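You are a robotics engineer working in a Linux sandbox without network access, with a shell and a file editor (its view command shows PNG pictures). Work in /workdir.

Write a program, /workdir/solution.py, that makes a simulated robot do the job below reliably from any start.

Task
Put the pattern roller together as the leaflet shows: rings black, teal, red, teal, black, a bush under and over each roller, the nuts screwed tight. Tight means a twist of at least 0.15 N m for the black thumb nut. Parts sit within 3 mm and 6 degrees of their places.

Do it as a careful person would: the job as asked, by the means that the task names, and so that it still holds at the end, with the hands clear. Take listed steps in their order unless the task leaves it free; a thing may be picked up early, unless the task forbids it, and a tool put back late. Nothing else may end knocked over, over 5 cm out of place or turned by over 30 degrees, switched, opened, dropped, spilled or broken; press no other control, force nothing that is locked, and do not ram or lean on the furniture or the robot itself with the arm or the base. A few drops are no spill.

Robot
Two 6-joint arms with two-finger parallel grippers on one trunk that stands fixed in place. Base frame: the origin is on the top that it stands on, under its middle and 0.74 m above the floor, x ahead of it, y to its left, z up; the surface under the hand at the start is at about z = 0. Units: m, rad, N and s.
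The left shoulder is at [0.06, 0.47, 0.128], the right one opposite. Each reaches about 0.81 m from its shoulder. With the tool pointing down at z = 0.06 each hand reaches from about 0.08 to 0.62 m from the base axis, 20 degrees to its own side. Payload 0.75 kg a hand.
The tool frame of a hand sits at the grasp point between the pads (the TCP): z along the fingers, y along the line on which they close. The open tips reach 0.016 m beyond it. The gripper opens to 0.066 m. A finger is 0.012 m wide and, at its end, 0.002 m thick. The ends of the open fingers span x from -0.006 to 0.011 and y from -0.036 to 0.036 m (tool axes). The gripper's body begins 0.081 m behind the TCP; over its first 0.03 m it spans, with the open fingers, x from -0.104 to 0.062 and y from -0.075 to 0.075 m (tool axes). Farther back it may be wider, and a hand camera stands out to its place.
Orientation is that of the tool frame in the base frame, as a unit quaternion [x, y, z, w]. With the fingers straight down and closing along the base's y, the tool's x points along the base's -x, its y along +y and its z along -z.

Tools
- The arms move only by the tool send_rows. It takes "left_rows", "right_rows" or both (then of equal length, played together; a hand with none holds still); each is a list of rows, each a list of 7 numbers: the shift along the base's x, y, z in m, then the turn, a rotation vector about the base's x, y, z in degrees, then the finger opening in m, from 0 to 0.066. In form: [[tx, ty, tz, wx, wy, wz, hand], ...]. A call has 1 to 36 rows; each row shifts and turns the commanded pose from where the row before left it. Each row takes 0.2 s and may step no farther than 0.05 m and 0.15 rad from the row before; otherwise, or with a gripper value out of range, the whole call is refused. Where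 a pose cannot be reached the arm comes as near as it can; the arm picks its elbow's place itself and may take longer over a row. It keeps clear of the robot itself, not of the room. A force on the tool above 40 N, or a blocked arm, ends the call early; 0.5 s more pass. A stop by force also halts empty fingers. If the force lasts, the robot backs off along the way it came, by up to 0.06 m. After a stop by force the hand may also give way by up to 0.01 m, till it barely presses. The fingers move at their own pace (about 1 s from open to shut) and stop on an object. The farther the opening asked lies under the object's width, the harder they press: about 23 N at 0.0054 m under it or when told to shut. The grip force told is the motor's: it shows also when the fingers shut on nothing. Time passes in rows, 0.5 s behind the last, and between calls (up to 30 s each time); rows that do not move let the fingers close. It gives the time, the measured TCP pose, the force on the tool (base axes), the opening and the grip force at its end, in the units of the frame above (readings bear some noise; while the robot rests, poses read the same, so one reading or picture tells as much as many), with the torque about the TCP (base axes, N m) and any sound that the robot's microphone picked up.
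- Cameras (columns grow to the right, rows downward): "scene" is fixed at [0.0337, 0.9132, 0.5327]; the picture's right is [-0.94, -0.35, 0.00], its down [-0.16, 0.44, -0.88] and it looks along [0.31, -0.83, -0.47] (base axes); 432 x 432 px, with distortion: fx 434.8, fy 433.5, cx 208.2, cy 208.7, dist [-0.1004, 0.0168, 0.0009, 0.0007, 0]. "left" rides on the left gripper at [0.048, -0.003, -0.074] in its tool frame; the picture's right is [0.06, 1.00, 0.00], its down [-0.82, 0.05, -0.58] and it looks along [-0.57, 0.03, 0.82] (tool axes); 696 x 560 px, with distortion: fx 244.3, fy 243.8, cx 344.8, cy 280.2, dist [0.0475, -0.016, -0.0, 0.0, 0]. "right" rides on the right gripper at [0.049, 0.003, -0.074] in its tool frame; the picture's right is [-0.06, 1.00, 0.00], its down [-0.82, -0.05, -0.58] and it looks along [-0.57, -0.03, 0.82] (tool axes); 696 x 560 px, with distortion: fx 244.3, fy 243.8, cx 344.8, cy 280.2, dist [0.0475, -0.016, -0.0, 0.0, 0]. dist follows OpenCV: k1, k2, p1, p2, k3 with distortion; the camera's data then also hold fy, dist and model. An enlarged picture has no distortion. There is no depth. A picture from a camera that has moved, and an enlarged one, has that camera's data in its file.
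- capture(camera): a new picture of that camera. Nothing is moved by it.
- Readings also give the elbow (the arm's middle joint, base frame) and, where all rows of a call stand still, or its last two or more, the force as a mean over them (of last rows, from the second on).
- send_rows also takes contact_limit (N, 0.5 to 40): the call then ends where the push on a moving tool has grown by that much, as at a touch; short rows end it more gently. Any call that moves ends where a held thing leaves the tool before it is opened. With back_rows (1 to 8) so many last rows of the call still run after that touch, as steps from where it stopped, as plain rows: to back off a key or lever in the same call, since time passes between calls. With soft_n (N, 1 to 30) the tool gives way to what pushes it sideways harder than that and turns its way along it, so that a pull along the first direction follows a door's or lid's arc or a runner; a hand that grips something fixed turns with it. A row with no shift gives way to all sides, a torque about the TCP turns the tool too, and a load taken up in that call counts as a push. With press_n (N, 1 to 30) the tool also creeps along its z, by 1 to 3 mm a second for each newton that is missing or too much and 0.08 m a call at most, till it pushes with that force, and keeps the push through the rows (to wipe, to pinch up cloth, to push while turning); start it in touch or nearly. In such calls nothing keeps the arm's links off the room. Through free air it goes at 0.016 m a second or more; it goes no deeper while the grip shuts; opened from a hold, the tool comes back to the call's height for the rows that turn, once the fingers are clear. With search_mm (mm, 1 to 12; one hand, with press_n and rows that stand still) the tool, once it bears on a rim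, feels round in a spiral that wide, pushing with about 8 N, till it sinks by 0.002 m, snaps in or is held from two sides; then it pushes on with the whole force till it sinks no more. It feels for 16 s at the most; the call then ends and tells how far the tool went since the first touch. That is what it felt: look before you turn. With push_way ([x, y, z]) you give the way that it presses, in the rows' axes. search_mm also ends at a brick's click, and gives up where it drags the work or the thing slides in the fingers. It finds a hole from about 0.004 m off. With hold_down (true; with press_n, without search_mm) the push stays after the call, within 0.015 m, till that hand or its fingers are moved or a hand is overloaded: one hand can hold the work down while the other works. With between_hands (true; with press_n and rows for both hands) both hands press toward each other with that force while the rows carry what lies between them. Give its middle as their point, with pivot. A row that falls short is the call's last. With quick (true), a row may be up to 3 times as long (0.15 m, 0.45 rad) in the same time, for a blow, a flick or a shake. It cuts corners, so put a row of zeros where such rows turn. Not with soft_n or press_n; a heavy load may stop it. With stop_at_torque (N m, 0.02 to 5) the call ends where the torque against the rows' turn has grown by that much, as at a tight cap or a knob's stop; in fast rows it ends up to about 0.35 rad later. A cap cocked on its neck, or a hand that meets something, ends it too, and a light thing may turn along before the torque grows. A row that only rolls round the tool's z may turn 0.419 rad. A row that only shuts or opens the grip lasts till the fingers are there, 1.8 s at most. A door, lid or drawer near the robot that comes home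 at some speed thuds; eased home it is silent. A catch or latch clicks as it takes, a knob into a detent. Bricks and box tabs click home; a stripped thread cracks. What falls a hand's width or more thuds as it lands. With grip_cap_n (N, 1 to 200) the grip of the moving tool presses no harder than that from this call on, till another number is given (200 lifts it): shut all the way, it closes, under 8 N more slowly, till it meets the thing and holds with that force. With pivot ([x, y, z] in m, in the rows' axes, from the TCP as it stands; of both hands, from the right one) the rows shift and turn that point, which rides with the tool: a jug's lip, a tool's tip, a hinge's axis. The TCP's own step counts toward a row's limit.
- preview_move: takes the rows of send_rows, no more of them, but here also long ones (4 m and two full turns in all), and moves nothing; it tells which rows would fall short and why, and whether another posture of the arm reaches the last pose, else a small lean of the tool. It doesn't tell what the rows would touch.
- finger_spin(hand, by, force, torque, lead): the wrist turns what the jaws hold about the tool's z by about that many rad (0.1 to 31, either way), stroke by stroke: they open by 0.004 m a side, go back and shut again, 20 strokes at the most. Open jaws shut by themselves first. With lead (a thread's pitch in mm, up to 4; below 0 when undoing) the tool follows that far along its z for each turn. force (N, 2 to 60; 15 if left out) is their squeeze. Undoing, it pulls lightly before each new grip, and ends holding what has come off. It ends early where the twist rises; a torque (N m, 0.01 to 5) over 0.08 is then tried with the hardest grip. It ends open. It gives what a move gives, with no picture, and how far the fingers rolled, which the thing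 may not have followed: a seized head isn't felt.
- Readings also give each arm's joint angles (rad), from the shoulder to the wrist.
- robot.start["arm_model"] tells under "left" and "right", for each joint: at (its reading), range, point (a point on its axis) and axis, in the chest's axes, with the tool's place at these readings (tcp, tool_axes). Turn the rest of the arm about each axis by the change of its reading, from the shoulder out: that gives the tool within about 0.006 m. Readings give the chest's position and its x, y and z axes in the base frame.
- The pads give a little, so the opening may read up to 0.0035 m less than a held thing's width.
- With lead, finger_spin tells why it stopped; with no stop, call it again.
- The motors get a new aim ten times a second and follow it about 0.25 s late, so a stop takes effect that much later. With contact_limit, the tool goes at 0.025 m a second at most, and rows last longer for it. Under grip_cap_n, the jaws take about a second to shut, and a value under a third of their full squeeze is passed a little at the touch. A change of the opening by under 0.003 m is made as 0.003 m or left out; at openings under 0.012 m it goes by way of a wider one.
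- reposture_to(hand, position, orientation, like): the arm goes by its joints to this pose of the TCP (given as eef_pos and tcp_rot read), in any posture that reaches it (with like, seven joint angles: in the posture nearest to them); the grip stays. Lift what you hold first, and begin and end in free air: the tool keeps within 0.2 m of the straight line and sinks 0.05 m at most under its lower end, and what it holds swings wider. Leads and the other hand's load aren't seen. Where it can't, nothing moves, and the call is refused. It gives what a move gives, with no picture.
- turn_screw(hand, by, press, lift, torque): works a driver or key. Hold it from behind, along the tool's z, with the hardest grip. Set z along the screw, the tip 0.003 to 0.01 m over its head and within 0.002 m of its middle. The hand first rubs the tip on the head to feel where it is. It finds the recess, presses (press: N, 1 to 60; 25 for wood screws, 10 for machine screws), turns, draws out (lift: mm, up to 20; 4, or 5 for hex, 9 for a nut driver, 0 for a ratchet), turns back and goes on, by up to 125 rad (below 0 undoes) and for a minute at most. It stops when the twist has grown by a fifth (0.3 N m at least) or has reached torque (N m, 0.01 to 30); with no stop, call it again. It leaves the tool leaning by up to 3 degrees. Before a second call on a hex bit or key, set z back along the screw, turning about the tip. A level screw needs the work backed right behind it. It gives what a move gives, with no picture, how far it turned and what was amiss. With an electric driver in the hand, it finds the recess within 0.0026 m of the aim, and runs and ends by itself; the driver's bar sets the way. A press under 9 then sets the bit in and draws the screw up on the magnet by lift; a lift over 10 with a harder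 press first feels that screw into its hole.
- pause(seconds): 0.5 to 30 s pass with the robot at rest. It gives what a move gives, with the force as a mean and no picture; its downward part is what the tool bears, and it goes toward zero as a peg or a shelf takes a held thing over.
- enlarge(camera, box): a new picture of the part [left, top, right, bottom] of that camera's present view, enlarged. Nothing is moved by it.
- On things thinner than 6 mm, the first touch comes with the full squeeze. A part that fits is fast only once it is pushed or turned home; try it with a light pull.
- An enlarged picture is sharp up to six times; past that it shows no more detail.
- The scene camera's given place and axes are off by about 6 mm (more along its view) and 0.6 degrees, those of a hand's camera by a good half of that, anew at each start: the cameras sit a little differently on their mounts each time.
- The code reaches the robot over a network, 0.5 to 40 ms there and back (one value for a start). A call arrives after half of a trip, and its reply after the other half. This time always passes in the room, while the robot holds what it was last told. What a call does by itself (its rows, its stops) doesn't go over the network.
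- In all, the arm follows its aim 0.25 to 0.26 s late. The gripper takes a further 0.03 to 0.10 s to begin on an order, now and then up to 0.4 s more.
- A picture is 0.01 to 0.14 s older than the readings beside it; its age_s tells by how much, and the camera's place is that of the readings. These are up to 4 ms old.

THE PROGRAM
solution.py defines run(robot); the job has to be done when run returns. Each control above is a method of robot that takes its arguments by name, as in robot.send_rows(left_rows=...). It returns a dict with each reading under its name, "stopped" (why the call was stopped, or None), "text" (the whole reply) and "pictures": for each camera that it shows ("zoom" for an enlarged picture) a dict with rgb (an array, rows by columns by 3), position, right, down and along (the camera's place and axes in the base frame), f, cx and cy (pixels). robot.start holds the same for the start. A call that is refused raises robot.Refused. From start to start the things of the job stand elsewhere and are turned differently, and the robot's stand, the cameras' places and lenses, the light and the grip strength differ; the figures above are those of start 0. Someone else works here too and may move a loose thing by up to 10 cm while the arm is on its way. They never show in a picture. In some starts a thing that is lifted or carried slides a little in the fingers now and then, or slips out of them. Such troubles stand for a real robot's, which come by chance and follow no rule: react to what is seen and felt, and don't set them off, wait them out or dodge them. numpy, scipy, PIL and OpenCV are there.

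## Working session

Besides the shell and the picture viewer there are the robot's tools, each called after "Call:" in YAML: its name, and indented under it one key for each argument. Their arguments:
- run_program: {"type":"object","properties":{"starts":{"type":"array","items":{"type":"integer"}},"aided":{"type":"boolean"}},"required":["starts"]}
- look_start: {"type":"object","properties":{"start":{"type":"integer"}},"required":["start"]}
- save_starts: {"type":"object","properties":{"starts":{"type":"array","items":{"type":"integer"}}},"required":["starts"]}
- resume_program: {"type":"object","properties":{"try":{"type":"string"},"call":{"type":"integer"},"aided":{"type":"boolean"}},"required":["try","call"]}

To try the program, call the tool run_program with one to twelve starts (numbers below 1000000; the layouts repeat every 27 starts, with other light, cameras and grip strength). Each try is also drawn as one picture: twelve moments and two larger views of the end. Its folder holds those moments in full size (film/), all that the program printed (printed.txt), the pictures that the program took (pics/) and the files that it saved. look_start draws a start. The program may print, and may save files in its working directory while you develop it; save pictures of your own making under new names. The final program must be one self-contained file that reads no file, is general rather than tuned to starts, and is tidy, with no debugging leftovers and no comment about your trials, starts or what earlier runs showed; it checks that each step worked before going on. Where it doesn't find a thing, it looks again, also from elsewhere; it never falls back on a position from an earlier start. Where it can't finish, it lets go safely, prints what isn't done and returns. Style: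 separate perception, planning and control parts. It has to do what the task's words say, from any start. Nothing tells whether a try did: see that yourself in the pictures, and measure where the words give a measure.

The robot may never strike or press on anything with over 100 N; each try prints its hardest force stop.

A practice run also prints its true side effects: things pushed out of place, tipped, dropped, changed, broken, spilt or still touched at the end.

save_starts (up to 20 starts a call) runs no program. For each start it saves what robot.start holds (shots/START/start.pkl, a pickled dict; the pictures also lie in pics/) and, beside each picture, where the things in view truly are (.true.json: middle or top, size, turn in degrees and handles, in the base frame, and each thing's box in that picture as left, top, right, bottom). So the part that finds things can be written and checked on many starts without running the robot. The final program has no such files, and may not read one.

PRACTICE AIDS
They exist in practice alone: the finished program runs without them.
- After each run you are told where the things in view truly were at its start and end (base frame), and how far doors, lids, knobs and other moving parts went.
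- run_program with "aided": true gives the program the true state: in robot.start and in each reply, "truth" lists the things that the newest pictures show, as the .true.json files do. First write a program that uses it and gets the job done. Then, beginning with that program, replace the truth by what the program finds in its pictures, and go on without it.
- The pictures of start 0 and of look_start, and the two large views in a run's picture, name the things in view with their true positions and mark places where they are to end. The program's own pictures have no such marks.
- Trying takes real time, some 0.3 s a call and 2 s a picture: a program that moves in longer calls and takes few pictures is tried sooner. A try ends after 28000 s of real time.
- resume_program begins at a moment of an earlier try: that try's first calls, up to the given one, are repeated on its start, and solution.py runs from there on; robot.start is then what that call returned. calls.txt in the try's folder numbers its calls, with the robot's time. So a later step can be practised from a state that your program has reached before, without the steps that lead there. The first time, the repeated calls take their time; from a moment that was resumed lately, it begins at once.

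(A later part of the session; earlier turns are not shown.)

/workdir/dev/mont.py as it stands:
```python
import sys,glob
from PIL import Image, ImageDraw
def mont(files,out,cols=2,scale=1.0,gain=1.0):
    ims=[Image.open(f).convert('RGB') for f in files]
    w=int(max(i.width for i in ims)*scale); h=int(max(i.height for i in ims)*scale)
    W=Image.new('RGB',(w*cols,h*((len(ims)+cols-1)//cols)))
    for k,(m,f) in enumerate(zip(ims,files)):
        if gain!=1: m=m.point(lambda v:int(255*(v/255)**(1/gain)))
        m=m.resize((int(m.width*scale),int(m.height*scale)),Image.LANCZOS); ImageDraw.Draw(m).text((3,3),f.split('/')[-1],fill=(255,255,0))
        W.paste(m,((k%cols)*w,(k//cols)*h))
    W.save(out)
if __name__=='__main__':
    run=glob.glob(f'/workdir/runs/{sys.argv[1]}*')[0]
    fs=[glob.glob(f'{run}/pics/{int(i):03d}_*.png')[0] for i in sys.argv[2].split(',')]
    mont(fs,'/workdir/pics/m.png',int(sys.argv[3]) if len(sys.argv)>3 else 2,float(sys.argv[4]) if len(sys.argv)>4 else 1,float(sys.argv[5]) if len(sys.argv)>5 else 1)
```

```bash
cd /workdir; cat src/30_sight.py src/35_parts.py
```

```text
# ======================================================================================
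# Perception: where the cameras are
# ======================================================================================

def patches(view, mask, level, least=6):
    """The connected patches of a mask, each as its pixels and their places on a level."""
    count, labels, stats, _ = cv2.connectedComponentsWithStats(mask.astype(np.uint8) & view.free)
    for label in range(1, count):
        x, y, width, height, area = stats[label]
        if area >= least:
            uv = np.argwhere(labels[y:y + height, x:x + width] == label)[:, ::-1] + (x, y)
            yield uv, view.on_level(uv[::1 + len(uv) // 600], level)


def extent(X):
    """Middle, long direction, length and width of points on a level."""
    (x, y), (a, b), turned = cv2.minAreaRect((X[:, :2] / MM).astype(np.float32))
    bearing = turned * DEG + (0 if a > b else math.pi / 2)
    return np.array([x * MM, y * MM, X[0, 2]]), bearing, max(a, b) * MM, min(a, b) * MM


def plate_guesses(view, level):
    """Poses of the blue patches that could be side plates."""
    blue = cv2.morphologyEx((view.log @ np.float32(BLUE) > 0.33).astype(np.uint8), cv2.MORPH_CLOSE, np.ones((7, 7)))
    for _, X in patches(view, blue, level, 100):
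        middle, bearing, length, width = extent(X)
        if 0.09 < length < 0.2 and 0.025 < width < 0.07:
            yield pose(middle, about_z(wrap(2 * (bearing - math.pi / 2)) / 2))


def reaches_for(view, covariance, place):
    """Search widths in pixels, from what this doubt about a pose calls for down to a few."""
    blur = math.sqrt(np.trace(covariance[:3, :3])) / view.pixel_size(place)
    blur += math.sqrt(np.trace(covariance[3:, 3:])) * view.focal[0]
    return [r for r in (40, 24, 13, 7) if r < 2.2 * blur] + [4, 3]


def fit_bench(view, T, covariance, screens=()):
    prior, reaches = np.linalg.inv(covariance), reaches_for(view, covariance, T[:3, 3])
    coarse = fit_shape([view], Bench(cage=False), T, prior, [r for r in reaches if r > 7], screens, pivot=view.eye)
    return fit_shape([view], Bench(), coarse.T, prior, [r for r in reaches if r <= 7], screens, T, view.eye)


def find_bench(view):
    """The bench's pose in a view whose own pose is only roughly known, or None."""
    fits = [fit_bench(view, shifted(guess, -CAGE_FLOOR * EZ) @ pose(R=about_z(flip)), np.linalg.inv(spread(0.015, 0.05)))
            for guess in plate_guesses(view, CAGE_FLOOR) for flip in (0, math.pi)]
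    best = max(fits, key=lambda fit: fit.score * min(fit.count, 150), default=None)
    return best if best and best.score > 0.5 and best.count > 80 else None


def register(view, screens=()):
    """Corrects a hand view's pose by the bench that it shows, and teaches that to the arm's model."""
    model = view.hand.model
    view.T = model.camera(view.q)
    fit = fit_bench(view, pose(), 2 * model.doubt(view.q), screens)
    if (fit.score < 0.5 or fit.count < 30) and len(model.samples) < 4:
        fit = find_bench(view) or fit
    if fit.score < 0.5 or fit.count < 30:
        return False
    view.T = inverse(fit.T) @ view.T
    model.learn(view.q, view.T, 2 * fit.information)
    return True


def fit_cage(view, screens):
    """The cage's pose as a close view has it."""
    doubt = 2 * view.hand.model.doubt(view.q)
    reaches = [r for r in (24, 13, 7) if r * view.pixel_size(TIP * EZ) < 4 * MM] + [4, 3]
    return fit_shape([view], Cage(), pose(), np.linalg.inv(doubt), reaches, screens, pivot=view.eye)


def find_mount(views, told_mount):
    """The camera's pose in the tool frame, from where the fingers show in its pictures."""
    mounts = []
    for view in views:
        local = copy.copy(view)
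        local.T, local.free = told_mount, np.ones_like(view.free)
        fit = fit_shape([local], Fingers(view.opening), pose(), spread(6 * MM, 0.004), [30, 15, 6, 3], pivot=local.eye)
        if fit.score > 0.6:
            mounts.append(gap(told_mount, inverse(fit.T) @ told_mount))
    return nudged(told_mount, np.median(mounts, axis=0)) if mounts else told_mount


# ======================================================================================
# Perception: where the parts are
# ======================================================================================

HUES = {DARK: (-0.07, 0.14), WHITE: (-0.06, 0.1), TEAL: (-0.84, 0.07), RED: (0.72, 0), YELLOW: (0.09, -0.49), BLUE: (-0.41, 0.56)}
PAD = np.array([3, 0, 11]) * MM


class Part:
    """A part as last seen. Its merit tells how well the pictures bore it out."""

    def __init__(self, shape, T, merit=1.0):
        self.shape, self.T, self.merit, self.failures = shape, T, merit, 0

    @property
    def place(self):
        return self.T[:3, 3]

    @property
    def solids(self):
        return [Placed(solid, self.T) for solid in self.shape.hull]

    @property
    def points(self):
        return apply(self.T, self.shape.corners[::5])


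def tilt_of(shape, T):
    """How far a part is from standing the right way up."""
    tilt = angle(T[:3, 2], EZ)
    return min(tilt, math.pi - tilt) if shape.reversible else tilt


def ground(X):
    """The height of the board or the table under these points."""
    return np.where((np.abs(X[..., :2] - BOARD.centre[:2]) < BOARD.half[:2]).all(-1), BOARD_TOP, 0.0)


def resting(shape, place, R):
    """The pose of a part that rests at this place in this attitude."""
    corners = shape.corners @ R.T
    return pose((*place[:2], (ground(corners + place) - corners[:, 2]).max()), R)


def leaning(bearing, tilt):
    return about_z(bearing) @ about_y(tilt * DEG)


def attitudes(shape, place, count):
    """The ways in which a part may rest at a place, with so many bearings for those that have one."""
    bearings = np.linspace(0, 2 * math.pi, count, endpoint=False)
    if shape is HANDLE:
        poses = (turn(17 * DEG * EX), about_y(math.pi / 2))
        return ([about_z(k * 20 * DEG) @ R for k in range(18) for R in poses]
                + [about_z(k * math.pi / 2) for k in range(4) if HANDLE_PEG.distance(place * (1, 1, 0.5)) < 0.02])
    if shape is PLATE:
        return [about_z(k * 15 * DEG) for k in range(12)]
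    found = [np.eye(3)]
    beyond = np.abs(place[:2] - BOARD.centre[:2]) - BOARD.half[:2]
    if abs(beyond.max()) < shape.width / 2:
        outward = np.sign(place[:2] - BOARD.centre[:2]) * (beyond == beyond.max())
        found.append(leaning(math.atan2(outward[1], outward[0]), 25 if shape.width > 0.04 else 50))
    found += [leaning(bearing / 2, 90) for bearing in bearings[::2]] if shape.reversible else [
        leaning(bearing, tilt) for bearing in bearings for tilt in (90, 142)]
    return found


def blobs(view, shape):
    """Pixels at the middle of patches that have about a part's size and stand out in its colour."""
    level, size = view.log @ np.float32(shape.cue), (shape.width, shape.height) if shape is not PLATE else (shape.width, 0.146)
    least, most = 0.45 * min(size[0] * size[1], size[0] ** 2), 1.5 * size[0] * math.hypot(*size)
    found = []
    for threshold in np.arange(*np.percentile(level[view.free > 0], (20, 99.99)), 0.07):
        _, _, stats, middles = cv2.connectedComponentsWithStats((level > threshold).astype(np.uint8) & view.free, connectivity=4)
        middles, stats = middles[1:][stats[1:, 4] > 40], stats[1:][stats[1:, 4] > 40]
        if len(stats):
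            X = view.on_level(middles, BOARD_TOP + shape.height / 2)
            depth = (X - view.eye) @ view.T[:3, 2]
            scale = depth / view.focal[0] * np.sqrt(depth / np.linalg.norm(X - view.eye, axis=1))
            area, length = stats[:, 4] * scale ** 2, stats[:, 2:4].max(1) * scale
            fits = (least < area) & (area < most) & (length < 1.7 * math.hypot(*size)) & (WORK_AREA.distance(X) < 0)
            for uv, pixels in zip(middles[fits], stats[fits, 4]):
                same = next((group for group in found if norm(group[-1] - uv) < 0.25 * math.sqrt(pixels)), None)
                found.append([uv]) if same is None else same.append(uv)
    return [np.median(group, axis=0) for group in found if len(group) > 1]


def board_hue(view):
    """The board's hue in a view, as log red and log blue over log green."""
    spots = [(x, y, 1) for x in np.linspace(-0.9, 0.9, 11) for y in np.linspace(-0.95, 0.95, 27)]
    uv = view.project(BOARD.centre + BOARD.half * spots)
    uv = uv[view.shows(uv)]
    return hue(np.median(view.sample(uv[None])[0], axis=0)) if len(uv) > 4 else None


def hue(colour):
    return colour[[0, 2]] - colour[1]


def has_hue(view, uv, shape):
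    """Whether the patch round a pixel could have a part's hue."""
    board = board_hue(view)
    if board is None:
        return True
    radius = 0.33 * shape.width / view.pixel_size(view.on_level(uv, BOARD_TOP))
    seen = hue(np.median(view.sample(uv + revolved([(radius, 0)], 12)[None, :, :2])[0], axis=0)) - board
    return norm(seen - HUES[shape.cue]) < min(norm(seen - other) for other in HUES.values()) + 0.12


def reaches_within(view, place, doubt):
    """Search widths in pixels for a part that may be this far off."""
    blur = doubt / view.pixel_size(place)
    return [r for r in (40, 24, 13, 7) if r < 1.4 * blur] + [4, 3]


def fit_part(views, shape, T, doubt, screens, rise=None, tip=0.15):
    """Refines the pose of a part that may be off by doubt sideways, by rise in height and by tip in attitude."""
    prior = spread((doubt, doubt, rise or doubt), (tip, tip, 0.15))
    nearest = min(views, key=lambda view: view.pixel_size(T[:3, 3]))
    return fit_shape(views, shape, T, prior, reaches_within(nearest, T[:3, 3], doubt), screens)


def worth(fit):
    return fit.score * min(1.0, fit.count / 16)


def fit_any_attitude(view, shape, uv, screens, count, doubt):
    """The best fits of a resting part whose middle shows at a pixel."""
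    place, rough = view.on_level(uv, BOARD_TOP + shape.height / 2), []
    for R in attitudes(shape, place, count):
        T = resting(shape, place, R)
        for _ in range(2):
            T = resting(shape, view.on_level(uv, T[2, 3]), R)
        if shape is PLATE and norm((T[:3, 3] - PLATE_STORE)[:2]) < 0.04:
            T[2, 3] = PLATE_STORE[2]
        prior = spread((doubt, doubt, 2 * MM), 0.15)
        rough.append((T, fit_shape([view], shape, T, prior, reaches_within(view, T[:3, 3], doubt)[:2], screens)))
    rough.sort(key=lambda pair: -worth(pair[1]))
    fits = [fit_shape([view], shape, fit.T, spread((doubt, doubt, 2 * MM), 0.15), [5, 3], screens, T) for T, fit in rough[:8]]
    return sorted(fits, key=lambda fit: -worth(fit))


def is_at_rest(shape, T):
    above = T[2, 3] - resting(shape, T[:3, 3], T[:3, :3])[2, 3]
    return -7 * MM < above < (18 * MM if shape is PLATE else 9 * MM)


def fit_held(view, shape, held):
    """Refines the pose of a held part in the tool frame."""
    local = copy.copy(view)
    local.T, local.trust_cues = view.hand.model.mount, shape is not BUSH
    prior = spread((2 * MM, 0.7 * MM, 2 * MM), (0.06, 0.12, 0.06))
    return fit_shape([local], shape, held, prior, reaches_within(local, held[:3, 3], 4 * MM), pivot=PAD)


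class Scene:
    """The map of the parts: the loose ones, and those that are on the cage."""

    TRUSTED = 0.5

    def __init__(self):
        self.loose, self.mounted = [], []

    def solids(self, without=None):
        return FIXTURES + POSTS + [solid for part in self.loose + self.mounted if part is not without for solid in part.solids]

    def screens(self, view=None, without=None, bench=True):
        """What may hide a thing from a camera."""
        parts = [part for part in self.loose + self.mounted if part is not without and part.merit > 0]
        fixed = [LEAFLET, *((JIG, *POSTS) if bench else ())]
        return [*fixed, *(solid for part in parts for solid in part.solids), *(view.screens if view else ())]

    def trusted(self, shape):
        return sorted((part for part in self.loose if part.shape is shape and part.merit >= self.TRUSTED), key=lambda part: -part.merit)

    def lacking(self, shape, held=()):
        return KIT[shape] - len(self.trusted(shape)) - sum(part.shape is shape for part in [*self.mounted, *held])

    def review(self, view):
        """Stops trusting the parts that a view should show well and doesn't."""
        for part in self.loose:
            if part.merit > 0 and norm(part.place - view.eye) < 0.3 and view.shows(view.project(part.points), 10).mean() > 0.9:
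                screens = self.screens(view, part)
                if hidden(view.eye, part.points, screens).mean() < 0.1:
                    if fit_part([view], part.shape, part.T, 5 * MM, screens).score < 0.3:
                        part.merit = 0.0

    def discover(self, view, shape, others=()):
        """Adds the parts of a shape that show in a view and aren't on the map, checked against other views."""
        for uv in blobs(view, shape):
            screens, place = self.screens(view), view.on_level(uv, BOARD_TOP + min(shape.height / 2, 0.02))
            if norm(place - view.eye) > 0.5 or hidden(view.eye, place[None], screens)[0] or not has_hue(view, uv, shape):
                continue
            doubt = 9 * MM if shape in (FOAM, HANDLE, PLATE) else 4 * MM
            fits = [fit for fit in fit_any_attitude(view, shape, uv, screens, 4, doubt)[:3] if worth(fit) > 0.45]
            found = [self.confirm(Part(shape, fit.T, worth(fit)), others) for fit in fits if is_at_rest(shape, fit.T)]
            best = max(found, key=lambda part: part.merit, default=None)
            if best and best.merit >= self.TRUSTED and not any(
                    solid.distance(best.place) < 0.2 * shape.width for solid in self.screens(view)):
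                self.loose.append(best)

    def confirm(self, part, views):
        fits = []
        for view in sorted(views, key=lambda view: norm(part.place - view.eye))[:6]:
            screens = self.screens(view)
            if (len(fits) < 3 and view.shows(view.project(part.points)).mean() > 0.8
                    and norm(part.place - view.eye) < 0.5 and hidden(view.eye, part.points, screens).mean() < 0.3):
                fits.append(fit_part([view], part.shape, part.T, 3 * MM, screens, tip=0.08))
        part.merit = (part.merit + max(map(worth, fits))) / 2 if fits else 0.9 * part.merit
        return part

    def tidy(self, held=()):
        """Forgets the lost parts of the kinds that are all found again."""
        self.loose = [part for part in self.loose if part.merit > 0 or self.lacking(part.shape, held) > 0]
```

```bash
cd /workdir; cat src/40_plan.py src/45_grasp.py
```

```text
# ======================================================================================
# Planning: free space and ways through it
# ======================================================================================

WIDE_OPEN = 0.066
DOWN = np.diag([-1.0, 1.0, -1.0])
FAR = 30 * MM


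def tool_axes(yaw, pitch=0.0):
    """The tool pointing down, tipped away from its camera by pitch and turned about the vertical by yaw."""
    return about_z(yaw) @ about_y(-pitch) @ DOWN


class Cluster:
    """Small spheres that stand for a piece of the hand or its load, in the tool frame."""

    def __init__(self, centres, radius):
        self.centres, self.radius = np.asarray(centres), radius
        self.hub = (self.centres.min(0) + self.centres.max(0)) / 2
        self.reach = np.linalg.norm(self.centres - self.hub, axis=1).max() + radius


def block(low, high, radius=9 * MM):
    inner = Box(np.multiply(low, MM) + 0.7 * radius, np.multiply(high, MM) - 0.7 * radius)
    return Cluster(inner.surface(1.9 * radius), radius)


GRIPPER_BODY = [block((-30, -78, -112), (35, -26, -78)), block((-30, -26, -112), (35, 26, -78)),
                block((-30, 26, -112), (35, 78, -78)), block((30, -15, -102), (66, 15, -64)),
                block((-107, -37, -162), (-30, 37, -90)), Cluster([(0, 0, -0.13), (0, 0, -0.165), (0, 0, -0.2)], 0.048)]
# Cross sections of a finger in mm: z, then x from and to, then y beyond the pad from and to.
FINGER_SECTIONS = np.array([(-78, -28, 28, 7, 42), (-55, -28, 28, 7, 36), (-38, -22, 21, 5, 31),
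                            (-25, -17, 16.1, 4, 19.7), (16, -2.5, 8.5, 0, 2)])


@functools.lru_cache(maxsize=64)
def finger_clusters(opening):
    clusters = []
    for levels, radius in (((16, 12, 8, 4, 0, -5), 0.0), ((-10, -16, -22, -29, -36), 1 * MM), ((-44, -53, -62, -72), 2 * MM)):
        points = []
        for z in levels:
            x0, x1, y0, y1 = (np.interp(z, FINGER_SECTIONS[:, 0], column) for column in FINGER_SECTIONS.T[1:])
            across, out = np.linspace(x0, x1, 3 + int((x1 - x0) / 12)), np.linspace(y0, y1, 2 + int((y1 - y0) / 9))
            points += [(x, y, z) for x in across for y in out if x in (x0, x1) or y in (y0, y1)]
        points = np.array(points) * MM + EY * opening / 2
        clusters += [Cluster(points * (1, side, 1), radius) for side in (-1, 1)]
    return clusters


def load_clusters(shape, held):
    return [Cluster(apply(held, solid.surface(7 * MM)), 0.0) for solid in shape.hull]


def clearance(tools, clusters, solids):
    """The least distance between the clusters and the solids at each tool pose, up to FAR."""
    tools = np.asarray(tools).reshape(-1, 4, 4)
    R, p = tools[:, :3, :3].transpose(0, 2, 1), tools[:, None, :3, 3]
    hubs, reaches = np.array([c.hub for c in clusters]) @ R + p, np.array([c.reach for c in clusters])
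    room = np.full(len(tools), FAR)
    for solid in solids:
        near = solid.distance(hubs) - reaches < room[:, None]
        for k in np.flatnonzero(near.any(0)):
            at = np.flatnonzero(near[:, k])
            distance = solid.distance(clusters[k].centres @ R[at] + p[at]).min(1) - clusters[k].radius
            room[at] = np.minimum(room[at], distance)
    return room


def trunk_solids(model):
    """The robot's trunk and, last, the foot of this arm."""
    foot, trunk = apply(model.base, model.chain.shoulder)[:2], model.base[:2, 3]
    return [Cylinder(0.06, 0, 0.06, *trunk), Cylinder(0.04, 0, 1, *trunk), Cylinder(0.075, 0, 0.18, *foot), Cylinder(0.115, 0, 0.02, *foot)]


def arm_solids(model, q):
    shoulder, elbow, wrist, tool = model.links(q)
    return [rod_between(shoulder, elbow, 0.05), rod_between(elbow, wrist, 0.045), *trunk_solids(model)[2:],
            Placed(Box((-0.11, -0.08, -0.22), (0.07, 0.08, -0.06)), tool), Placed(Box((-0.03, -0.075, -0.06), (0.03, 0.075, 0.016)), tool)]


class Space:
    """The room that one arm has among these solids, with its fingers so far open and this load."""

    TRAVEL_ROOM = 16 * MM

    def __init__(self, model, solids, opening, load=()):
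        self.model, self.opening = model, opening
        self.solids = [*solids, *SURROUNDINGS, *trunk_solids(model)]
        self.clusters = [*finger_clusters(round(opening, 3)), *GRIPPER_BODY, *load]

    def room(self, postures, floors=True):
        """The clearance of the hand, its load and the forearm in each posture."""
        links = [self.model.links(q) for q in postures]
        room = clearance([link[3] for link in links], self.clusters, self.solids + (FLOORS if floors else []))
        share = np.linspace(0.3, 1, 7)[:, None]
        forearms = np.array([elbow + share * (wrist - elbow) for _, elbow, wrist, _ in links])
        if forearms[..., 2].min() < 0.25 or forearms[..., 0].max() > 0.2:
            for solid in self.solids[:-2]:
                room = np.minimum(room, solid.distance(forearms).min(1) - 0.04)
        return room

    def headroom(self, postures):
        """How far the fingertips stay above the board and the table; the rest of the hand has to stay 5 mm higher."""
        tools = [self.model.tool(q) for q in postures]
        return np.minimum(clearance(tools, self.clusters[:2], FLOORS), clearance(tools, self.clusters[2:], FLOORS) - 5 * MM)

    def is_clear(self, stops, end_room):
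        """Whether a way keeps its distance; near its ends it needs little more room than they have."""
        for step in (0.05, 0.009):
            postures = way_through(stops, step)
            need = np.full(len(postures), self.TRAVEL_ROOM)
            for end, room in zip((stops[0], stops[-1]), end_room):
                need = np.minimum(need, [room - 1.5 * MM + 0.12 * stride(q, end) for q in postures])
            if (self.room(postures) < need).any():
                return False
        return True

    def route(self, start, goal):
        """Postures to stop by on a clear way from start to goal."""
        end_room = self.room([start, goal])
        if self.is_clear([start, goal], end_room):
            return [goal]
        chance, trials = np.random.default_rng(0), []
        for lift in itertools.product((0, 0.04, 0.08, 0.14, 0.22), repeat=2):
            trials.append([self.raised(q, height) for q, height in zip((start, goal), lift) if height])
            middle = (start + goal) / 2
            trials.append([self.raised(q, height) for q, height in zip((start, middle, goal), (lift[0], max(lift) + 0.06, lift[1])) if height])
        trials.sort(key=lambda vias: sum(map(stride, [start, *vias], [*vias, goal])))
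        for _ in range(120):
            trials.append([self.raised(start + (goal - start) * share + chance.normal(size=6) * (0.1, 0.1, 0.15, 0.1, 0.2, 0.3),
                                       chance.uniform(0.03, 0.25)) for share in chance.uniform((0, 0.6), (0.4, 1))])
        for vias in trials:
            if vias and all(self.model.ease(q) > 0 for q in vias) and self.is_clear([start, *vias, goal], end_room):
                return [*vias, goal]
        raise Trouble("there is no clear way")

    def raised(self, q, height):
        """A posture with the hand higher up; where the arm is too short for that, it swings up."""
        T = self.model.tool(q)
        for share in (1, 0.6, 0.3):
            lifted = self.model.solve(shifted(T, share * height * EZ))
            if lifted is not None and np.abs(lifted - q).max() < 1.5:
                q, height = lifted, (1 - share) * height
                break
        radius = max(norm((T[:3, 3] - self.model.links(q)[0])[:2]), 0.25)
        return q - np.array([0, height / radius, 0, 0, 0, 0])


def stride(a, b):
    """Roughly how far the hand's outermost parts move between two postures."""
    return norm((a - b) * (0.55, 0.5, 0.42, 0.22, 0.24, 0.13))


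def way_through(stops, step):
    """Postures along straight lines in joint space, about this far apart at the hand."""
    postures = []
    for a, b in zip(stops, stops[1:]):
        count = 1 + int(stride(a, b) / step)
        postures += [a + (b - a) * (i + 1) / count for i in range(count)]
    return postures


def viewpoint(space, now, points, screens, distance, earlier=(), pitches=(-25, 0, 25)):
    """A posture near the present one from which the camera sees these points, from a direction unlike the earlier."""
    target, options = points.mean(0), []
    for yaw, pitch, back in itertools.product(range(-180, 180, 20), pitches, (0, 0.04, 0.09, 0.15)):
        R = tool_axes(yaw * DEG, pitch * DEG)
        T = pose(target - R @ (0.15 * back, 0, distance + back), R)
        q = space.model.solve(T)
        if q is not None:
            eye = apply(T, space.model.mount[:3, 3])
            likeness = sum(max(0.0, 0.75 - angle(eye - target, other - target)) for other in earlier)
            cost = 0.5 * stride(q, now) + 4 * back + 1.5 * likeness + 0.4 * max(0.0, 0.2 - space.model.ease(q))
            options.append((cost + 0.3 * max(0.0, angle(eye - target, EZ) - 0.6), q, eye))
    options.sort(key=lambda option: option[0])
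    best = (math.inf, None)
    for first in range(0, len(options), 16):
        batch = options[first:first + 16]
        for (cost, q, eye), room in zip(batch, space.room([option[1] for option in batch])):
            if room > 18 * MM and cost < best[0]:
                best = min(best, (cost + 2 * hidden(eye, points, screens).mean(), q), key=lambda option: option[0])
    if best[1] is None:
        raise Trouble("there is nowhere to look from")
    return best[1]


def well_seen(view, spots):
    sight = spots - view.eye
    steep = np.linalg.norm(sight[:, :2], axis=1) < -0.85 * sight[:, 2]
    return view.shows(view.project(spots), 30) & (sight @ view.T[:3, 2] > 0.15) & steep


def survey_posture(space, now, spots, wanted, screens, lens):
    """The posture from which the camera sees most of the wanted spots well, and which spots those are."""
    options = []
    for x, y, z, yaw, pitch in itertools.product((-0.15, -0.05, 0.06), np.arange(-0.42, 0.43, 0.12), (0.2, 0.25),
                                                 range(-180, 180, 45), (-20, 0)):
        T = pose((x, y, z), tool_axes(yaw * DEG, pitch * DEG))
        q = space.model.solve(T)
        if q is not None:
            lens.T = T @ space.model.mount
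            seen = well_seen(lens, spots)
            options.append(((wanted * seen).sum() / (1 + 0.5 * stride(q, now)), q, lens.eye, seen))
    options.sort(key=lambda option: -option[0])
    best = (0, None, None)
    for gain, q, eye, seen in options:
        if gain <= best[0]:
            break
        if space.room([q])[0] > 25 * MM:
            clear = seen & ~hidden(eye, spots, screens)
            best = max(best, (gain * (wanted * clear).sum() / (wanted * seen).sum(), q, clear), key=lambda option: option[0])
    return best[1:]


# ======================================================================================
# Planning: how to hold a part, take it and put it down
# ======================================================================================

# held: the part's pose in the tool frame; width: between the pads
Hold = namedtuple("Hold", "held width cost")
# poses: the part's equivalent poses there, each with a cost; the rest are heights above them:
# hover to begin from, and entered, the highest at which it may be let go
Seat = namedtuple("Seat", "poses hover entered stud screwed")
# back: how far off the hand begins its approach
Pick = namedtuple("Pick", "cost hold symmetry opening back")
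# pose: the part's pose at the seat; release: how far above that it is let go
Put = namedtuple("Put", "cost pose release")

BEARINGS = [about_z(k * 15 * DEG) for k in range(24)]
UPSIDE_DOWN = about_y(math.pi)
LET_GO = 9 * MM


def symmetries(shape):
    """The turns that leave a part as it is."""
    turns = [np.eye(3)] if shape is HANDLE else BEARINGS[::12] if shape is PLATE else BEARINGS
    return turns + [UPSIDE_DOWN @ R for R in turns if shape.reversible]


def hold_at(anchor, R, width, cost, pad=PAD):
    """The hold with the pads' middle at a point of the part, and the tool's axes R in the part's frame."""
    return Hold(inverse(pose(anchor - R @ pad, R)), width, cost)


def holds(shape):
    if shape is HANDLE:
        return [hold_at(0.043 * EZ, tool_axes(yaw, pitch * DEG), 23.3 * MM, abs(pitch - 25) / 100)
                for yaw, pitch in itertools.product((0, math.pi), range(-40, 101, 10))]
    if shape is PLATE:
        return [hold_at(along * EY, tool_axes(math.pi / 2, pitch * DEG), shape.width, abs(pitch - 15) / 100 + 20 * abs(along))
                for along, pitch in itertools.product((0, -0.012, 0.012), range(-45, 51, 5))]
    found = []
    for pitch in np.arange(-150, 151, 10) * DEG if shape is NUT else np.arange(-60, 71, 10) * DEG:
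        lowest = (5 * math.cos(pitch) + 5.5 * abs(math.sin(pitch)) + 1.5) * MM - shape.height / 2
        level = max(lowest, shape.height / 2 - 10 * MM - 0.1 * shape.height)
        if shape is NUT:
            level = lowest if abs(pitch) < 1 else -5 * MM
        found.append(hold_at(level * EZ, tool_axes(0, pitch), shape.width, 0.5 * abs(pitch - 5 * DEG)))
    return found


SPINNING_HOLD = hold_at(-3 * MM * EZ, DOWN, NUT.width, 0.0, PAD * (0, 1, 1))


def stud_seat(shape, stud, bottom):
    """The seat of a part whose underside ends at this level round a stud; the side plate's is round the middle one."""
    place = (0, stud, bottom + shape.height / 2)
    turns = [R for R in symmetries(shape) if R[2, 2] > 0 or shape is HANDLE]
    return Seat([(pose(place, R), 0.0) for R in turns], TIP + 6 * MM - bottom, max(0.0, SHOULDER - 14 * MM - bottom), stud, shape is NUT)


def board_seat(shape, spot, tilts):
    poses = [(resting(shape, spot, R @ about_y(tilt * DEG)), cost) for tilt, cost in tilts for R in BEARINGS]
    return Seat(poses, 25 * MM, 0.0, None, False)


def strain(model, postures):
    return 3 * max(0.0, 0.22 - min(map(model.ease, postures)))


def plan_put(model, solids, hold, seat, now=None, slack=-0.04):
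    """The best way to bring a part so held to its seat, or None."""
    space, to_tool, options = Space(model, solids, min(WIDE_OPEN, hold.width + LET_GO)), inverse(hold.held), []
    rises = np.r_[seat.hover + 8 * MM, seat.hover, np.linspace(seat.entered, 0, 1 + math.ceil(seat.entered / 0.015))]
    for P, cost in seat.poses:
        T, postures = P @ to_tool, []
        for rise in rises if T[2, 2] < 0.2 else ():
            q = model.solve(shifted(T, rise * EZ), slack)
            if q is None or (postures and np.abs(q - postures[-1]).max() > 0.8):
                break
            postures.append(q)
        if len(postures) > 2:
            cost += strain(model, postures[:3]) + (0 if now is None else 0.2 * stride(now, postures[0]))
            options.append((cost + (0.4 * abs(postures[0][5] + 2.6) if seat.screwed and now is not None else 0), P, postures))
    best = None
    for cost, P, postures in sorted(options, key=lambda option: option[0]):
        if best and cost >= best.cost:
            break
        room = space.room(postures, floors=False)
        needed = np.where(rises[:len(room)] > seat.entered, 6 * MM, np.where(rises[:len(room)] < seat.entered, 5 * MM, 0.5 * MM))
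        needed[-1] = 0.5 * MM if len(room) == len(rises) and room[-2] > 5 * MM else needed[-1]
        clear = int(np.cumprod((room > needed) & (space.headroom(postures) > 0.5 * MM)).sum())
        if clear > 2:
            put = Put(cost + 8 * rises[clear - 1] + 40 * max(0.0, 12 * MM - room[:2].min()), P, rises[clear - 1])
            best = put if best is None or put.cost < best.cost else best
    return best


def lift_of(part):
    """How far a part has to be lifted straight up."""
    return 55 * MM if part.shape is HANDLE and tilt_of(HANDLE, part.T) < 8 * DEG else 18 * MM


def plan_pick(model, solids, part, hold, now):
    """The best way to take a part with this hold, or None. The solids include the part."""
    to_tool, options = inverse(hold.held), []
    for S in symmetries(part.shape):
        T = part.T @ pose(R=S) @ to_tool
        postures = [model.solve(shifted(T, way), -0.02) for way in (0, lift_of(part) * EZ, -0.04 * T[:3, 2])] if T[2, 2] < -0.3 else [None]
        if all(q is not None and np.abs(q - postures[0]).max() < 0.8 for q in postures):
            options.append((strain(model, postures) + 0.1 * stride(now, postures[0]) + 0.3 * abs(T[2, 1]), S, T, postures[0]))
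    best = None
    for play in (13 * MM, 8 * MM) if options else ():
        space = Space(model, solids, min(WIDE_OPEN, hold.width + play))
        grasps = [option[3] for option in options]
        rooms, headrooms = space.room(grasps, floors=False), space.headroom(grasps)
        for (cost, S, T, _), room, headroom in sorted(zip(options, rooms, headrooms), key=lambda row: row[0][0] - 150 * min(row[1], 6 * MM)):
            cost += 150 * (6 * MM - min(room, 6 * MM))
            if room < 1.5 * MM or headroom < 0.5 * MM or (best and cost >= best.cost):
                continue
            backs = np.arange(1, 11) * 7.5 * MM
            way = list(itertools.takewhile(lambda q: q is not None, (model.solve(shifted(T, -back * T[:3, 2])) for back in backs)))
            along = space.room(way, floors=False)
            free = np.flatnonzero((along > 10 * MM) & (backs[:len(way)] > 20 * MM))
            if len(free) and along[:free[0] + 1].min() > 1.5 * MM:
                cost += 150 * max(0.0, min(room, 6 * MM) - along[:free[0] + 1].min())
                pick = Pick(cost, hold, pose(R=S), space.opening, backs[free[0]])
                best = pick if best is None or pick.cost < best.cost else best
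    return best


def plan_transfer(model, scene, others, part, seat, now, choice=None):
    """The best pick after which this arm can bring the part to its seat, with the cost of both; or None."""
    with_part, without = scene.solids() + others, scene.solids(part) + others
    best = None
    for hold in sorted(choice or holds(part.shape), key=lambda hold: hold.cost):
        if best and hold.cost >= best.cost:
            break
        pick = plan_pick(model, with_part, part, hold, now)
        put = plan_put(model, without, hold, seat) if pick and not (best and pick.cost + hold.cost >= best.cost) else None
        if put and (best is None or pick.cost + hold.cost + put.cost < best.cost):
            best = pick._replace(cost=pick.cost + hold.cost + put.cost)
    return best


def free_spots(scene, part, models):
    """Places on the board with room for a part and the fingers, those first that all these arms reach with ease."""
    spots = np.array([(x, y, 0.03) for x in np.arange(-0.12, 0.16, 0.02) for y in np.arange(-0.4, 0.37, 0.02)])
    room = np.min([solid.distance(spots) for solid in scene.solids(part)], axis=0) - part.shape.width / 2
    tall = np.min([solid.distance(spots + 0.1 * EZ) for solid in scene.solids(part)], axis=0)
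    stretch = np.max([np.linalg.norm((spots - apply(model.base, model.chain.shoulder))[:, :2], axis=1) for model in models], axis=0)
    cost = 10 * np.abs(stretch - 0.45) + 20 * np.maximum(0, 0.05 - room) + 15 * np.maximum(0, 0.11 - tall)
    found = []
    for k in np.argsort(cost):
        if room[k] > 22 * MM and len(found) < 8 and all(norm(spots[k] - spot) > 0.035 for spot in found):
            found.append(spots[k])
    return found


def inspection_posture(space, T, stud, load, lens):
    """A posture near the tool pose T from which the camera sees a stud beside the held part."""
    tip = np.array([(0, stud, z) for z in (SHOULDER + 4 * MM, TIP)])
    camera_side = unit((T[:3, :3] @ space.model.mount[:3, 3]) * (1, 1, 0))
    options = []
    for back, aside, up in itertools.product(np.arange(-0.01, 0.07, 0.01), (0, 0.02, -0.02, 0.035, -0.035), (0.006, 0.018, 0.03, 0.045)):
        there = shifted(T, up * EZ - back * camera_side + aside * cross(EZ, camera_side))
        lens.T = there @ space.model.mount
        covered = max(Placed(solid, there).blocks(lens.eye, tip, 5 * MM).mean() for solid in load)
        options.append((math.hypot(back, 1.2 * aside, up) + 0.2 * max(covered, 1 - lens.shows(lens.project(tip), 50).mean()), there))
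    for _, there in sorted(options, key=lambda option: option[0]):
        q = space.model.solve(there, 0.02)
        if q is not None and space.room([q])[0] > 8 * MM:
            return q
    raise Trouble("there is no room to look at the stud")
```

```bash
cd /workdir; ls runs | tail -30; ls dev; df -h . | tail -1
```

```text
003_start1
004_start8
005_start0
006_start22
007_start2
007_start20
007_start23
008_start25
011_start2
012_start2
013_start2
014_start2
015_start2
016_start2
017_start2
018_start2
019_start2
020_start2
021_start2
022_start2
023_start2
024_start2
025_start2
026_start2
__pycache__
calls.py
dims.py
geo1.py
geo2.py
geo3.py
geo4.py
geo5.py
kin.py
lab.py
lagfit.py
mont.py
mv.py
offline.py
poses.pkl
probe.py
quick.pkl
quick.py
replay.py
truth.py
/dev/vda        252G  2.1G   80G   3% /
```

```bash
cd /workdir; grep -E "seated|== |left|seat " runs/015_start2/out.txt runs/017_start2/out.txt | cut -d: -f2- | cut -c1-130 | head -70; cat dev/probe.py | head -40; cat dev/mv.py
```

```text
  88 p19 == white bush end rod
 118 p21 plan left 0.35 [-0.6  0.  -0.8] 0.035 0.022
 148 p25 seat [-1.5  0.6  0.3] [0.8, -1.5, 3.5] 0.000
 153 p25 left [-1.6 -1.  -1.2]
 153 p26 seated 0.83 109 [-0.7  0.3  1.7] [-0.3  0.1  0. ]
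 153 p26 == white bush middle rod
 166 p28 plan left 0.40 [-0.6  0.  -0.8] 0.035 0.022
 208 p32 seat [-2.1 -0.2  2.1] [0.8, -1.4, 4.6] 0.000
 213 p32 left [-2.4 -1.8 -0.6]
 213 p33 seated 0.65 112 [ 0.1 -0.1  1.7] [ 0.  -0.9  0. ]
 213 p33 == black ring end rod
 219 p35 plan left 0.30 [-0.5  0.  -0.9] 0.066 0.022
 297 p43 seat [ 0.7 -0.3  2.7] [2.9, -1.7, 5.0] 0.000
 302 p43 left [-1.1  0.3  1.6]
 302 p44 seated 0.73 298 [0.4 0.3 0.6] [-1.  -1.7 -0. ]
 302 p44 == teal ring end rod
 308 p46 plan left 0.44 [-0.3  0.  -0.9] 0.066 0.030
 343 p50 seat [-0.5 -0.6  3.8] [1.8, -1.9, 4.6] 13.17
 347 p50 left [-0.8  0.5  2.5]
 347 p51 seated 0.65 299 [-0.1  0.3  0.2] [-0.1  0.5 -0. ]
 347 p51 == red ring end rod
 350 p53 plan left 0.11 [ 0.  0. -1.] 0.066 0.030
 386 p57 seat [-0.7  0.1  4.5] [2.0, -0.7, 4.3] 0.000
 390 p57 left [-3.4 -1.1  1.7]
 390 p58 seated 0.74 267 [-0.5 -0.5 -0.1] [ 0.1 -0.2  0. ]
 390 p58 == teal ring end rod
 393 p60 plan left 0.12 [ 0.  0. -1.] 0.066 0.030
 418 p64 seat [0.5 0.5 2.3] [-0.8, -1.3, 4.0] 0.000
 421 p64 left [ 1.1 -0.1  0.9]
 421 p65 seated 0.72 296 [-0.9 -0.4 -0.4] [-0.3 -0.3  0. ]
 421 p65 == black ring end rod
 427 p67 plan left 0.13 [-0.2  0.  -1. ] 0.066 0.022
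 458 p71 seat [-0.5 -0.5  1.4] [3.2, -3.4, 4.6] 0.000
 461 p71 left [-1.5 -0.6 -0. ]
 461 p72 seated 0.69 314 [0.  0.2 0. ] [-1.1 -0.5 -0.1]
 461 p72 == foam roller middle rod
 503 p78 seat [-0.8 -0.9  7.8] [1.9, -0.1, 4.9] 0.000
 508 p78 left [-1.4 -0.6  6. ]
 508 p79 seated 0.69 455 [-1.2 -1.3  2.4] [0.1 0.  0. ]
 508 p79 == white bush end rod
 517 p81 plan left 0.050 [ 0.  0. -1.] 0.035 0.022
 550 p85 left [ 0.  -0.4 -0.6]
 550 p86 seated 0.75 226 [1.  0.2 1.7] [ 0.2 -0.3  0. ]
 550 p86 == white bush middle rod
 585 p94 plan left 0.050 [ 0.  0. -1.] 0.035 0.022
 625 p98 left [-1.9 -0.5  4.5]
 625 p99 seated 0.86 226 [ 0.5 -0.4  1.8] [-0.1 -0.3  0. ]
 625 p99 == handle square post
 625 p0 == handle square post
 675 p6 seat 8.40 [-1.2 -0.1  0.3] [1.4, 6.0, 9.2] 0.000
 680 p6 left [ 0.2 -0.8  5.3]
 680 p7 seated 0.62 341 [-0.3 -0.6  0.8] [ 0.8 -0.2  0.3]
 680 p7 == side plate middle rod
 718 p13 left [-0.4 -0.   7. ]
 718 p14 seated 0.76 266 [-0.8  1.1  0.5] [ 0.1 -0.1  0.1]
 718 p14 == thumb nut square post
left_eef_pos: [0.2466, 0.4391, 0.2847]
left_tcp_rot: [-0.004, 1.0, 0.001, 0.009]
left_wrist_force: [-0.2, -0.3, 0.5]
left_torque: [0.03, -0.01, -0.01]
left_width: 0.0312
left_finger_force: 0.0
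left_joint angles: [0.169, -0.55, 0.0, 1.887, -0.005, 1.789, 0.175]
left_elbow: [-0.0441, 0.4881, 0.4148]
import time, pickle, numpy as np
from scipy.spatial.transform import Rotation as Rot
np.set_printoptions(precision=4, suppress=True, linewidth=170)
class Log:
    def __init__(s, robot):
        s.r=robot; s.log=[]; s.start=robot.start; s.last=robot.start; s.Refused=robot.Refused
        s.log.append(('start',{},{k:v for k,v in robot.start.items() if k!='pictures'},{c:{k:v for k,v in p.items() if k!='rgb'} for c,p in robot.start.get('pictures',{}).items()},0))
    def __getattr__(s,name):
        def f(**kw):
            t=time.time()
            r=getattr(s.r,name)(**kw)
            s.log.append((name,kw,{k:v for k,v in r.items() if k!='pictures'},{c:{k:v for k,v in p.items() if k!='rgb'} for c,p in r.get('pictures',{}).items()},time.time()-t))
            if 'left_eef_pos' in r or 'right_eef_pos' in r: s.last={**s.last,**r}
            return r
        return f
    def save(s):
        pickle.dump(s.log,open('log.pkl','wb'))

DOWN=np.array([[-1.,0,0],[0,1,0],[0,0,-1]])
def Rz(d): return Rot.from_euler('z',d,degrees=True).as_matrix()
def Ry(d): return Rot.from_euler('y',d,degrees=True).as_matrix()
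def Rx(d): return Rot.from_euler('x',d,degrees=True).as_matrix()
def tool(yaw=0,pitch=0,roll=0):
    "pitch>0: fingers point forward (away from camera side)"
    return Rz(yaw)@Ry(-pitch)@Rx(roll)@DOWN
class Arm:
    def __init__(s,L,side):
        s.L=L; s.side=side; s.p,s.R=s.read(); s.w=L.last[side+'_width']; s.w=min(s.w,0.066)
    def read(s):
        r=s.L.last
        return np.array(r[s.side+'_eef_pos']),Rot.from_quat(r[s.side+'_tcp_rot']).as_matrix()
    def rows(s,p,R,w=None,step=0.04,astep=0.14,n=None):
        p=np.array(p,float); w=s.w if w is None else w
        dv=Rot.from_matrix(R@s.R.T).as_rotvec(); dp=p-s.p
        n=n or int(max(1,np.ceil(np.linalg.norm(dp)/step),np.ceil(np.linalg.norm(dv)/astep)))
        s.p,s.R,s.w=p,R,w
        return [[*map(float,dp/n),*map(float,np.degrees(dv/n)),float(w)]]*n
    def send(s,rows,**kw):
        while rows:
            r=s.L.send_rows(**{s.side+'_rows':rows[:36]},**kw); rows=rows[36:]
"mv.py RUN idx,idx cols scale gain : montage of the program's pictures with the best fits drawn"
import sys; sys.path.insert(0,'/workdir/dev')
from lab import *
from mont import mont
def loadpic(path):
    P=json.load(open(path[:-4]+'.json')); P['rgb']=np.array(Image.open(path).convert('RGB')); return P
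def files_of(run): return [f for f in sorted(glob.glob(run+'/pics/*.png'),key=lambda f:int(os.path.basename(f).split('_')[0])) if not os.path.basename(f).startswith('000_')]
def getview(run,n,V):
    v=View(loadpic(files_of(run)[-len(V):][n-1])); d=V[n]; v.T=d['T']; v.q=d['q']; v.opening=d['opening']; Fingers(v.opening).mask(v,v.T@inverse(d['mount'])); v.info=d; return v
if __name__=='__main__':
    run=sorted(glob.glob(f'/workdir/runs/{sys.argv[1]}*'))[0]; V,F=pickle.load(open(run+'/views.pkl','rb')); fs=[]; os.makedirs('/tmp/o',exist_ok=True)
    for n in map(int,sys.argv[2].split(',')):
        v=getview(run,abs(n),V); img=(255*(v.rgb/255)**.7).astype(np.uint8)
        for key,(sc,c,T,T0) in F.get(n,{}).items():
            img=draw(v,SHAPES[key[0]],v.T@T,img); u=np.clip(v.project(apply(v.T@T,[0,0,0])),20,(640,540)).astype(int); cv2.putText(img,'%s %.2f'%(key[0][:3],sc),tuple(map(int,u)),0,.55,(0,255,255),2)
        fs.append(f'/tmp/o/p{n}.png'); Image.fromarray(img).save(fs[-1])
    mont(fs,'/workdir/pics/m.png',int(sys.argv[3]) if len(sys.argv)>3 else 3,float(sys.argv[4]) if len(sys.argv)>4 else .7,float(sys.argv[5]) if len(sys.argv)>5 else 1)
```

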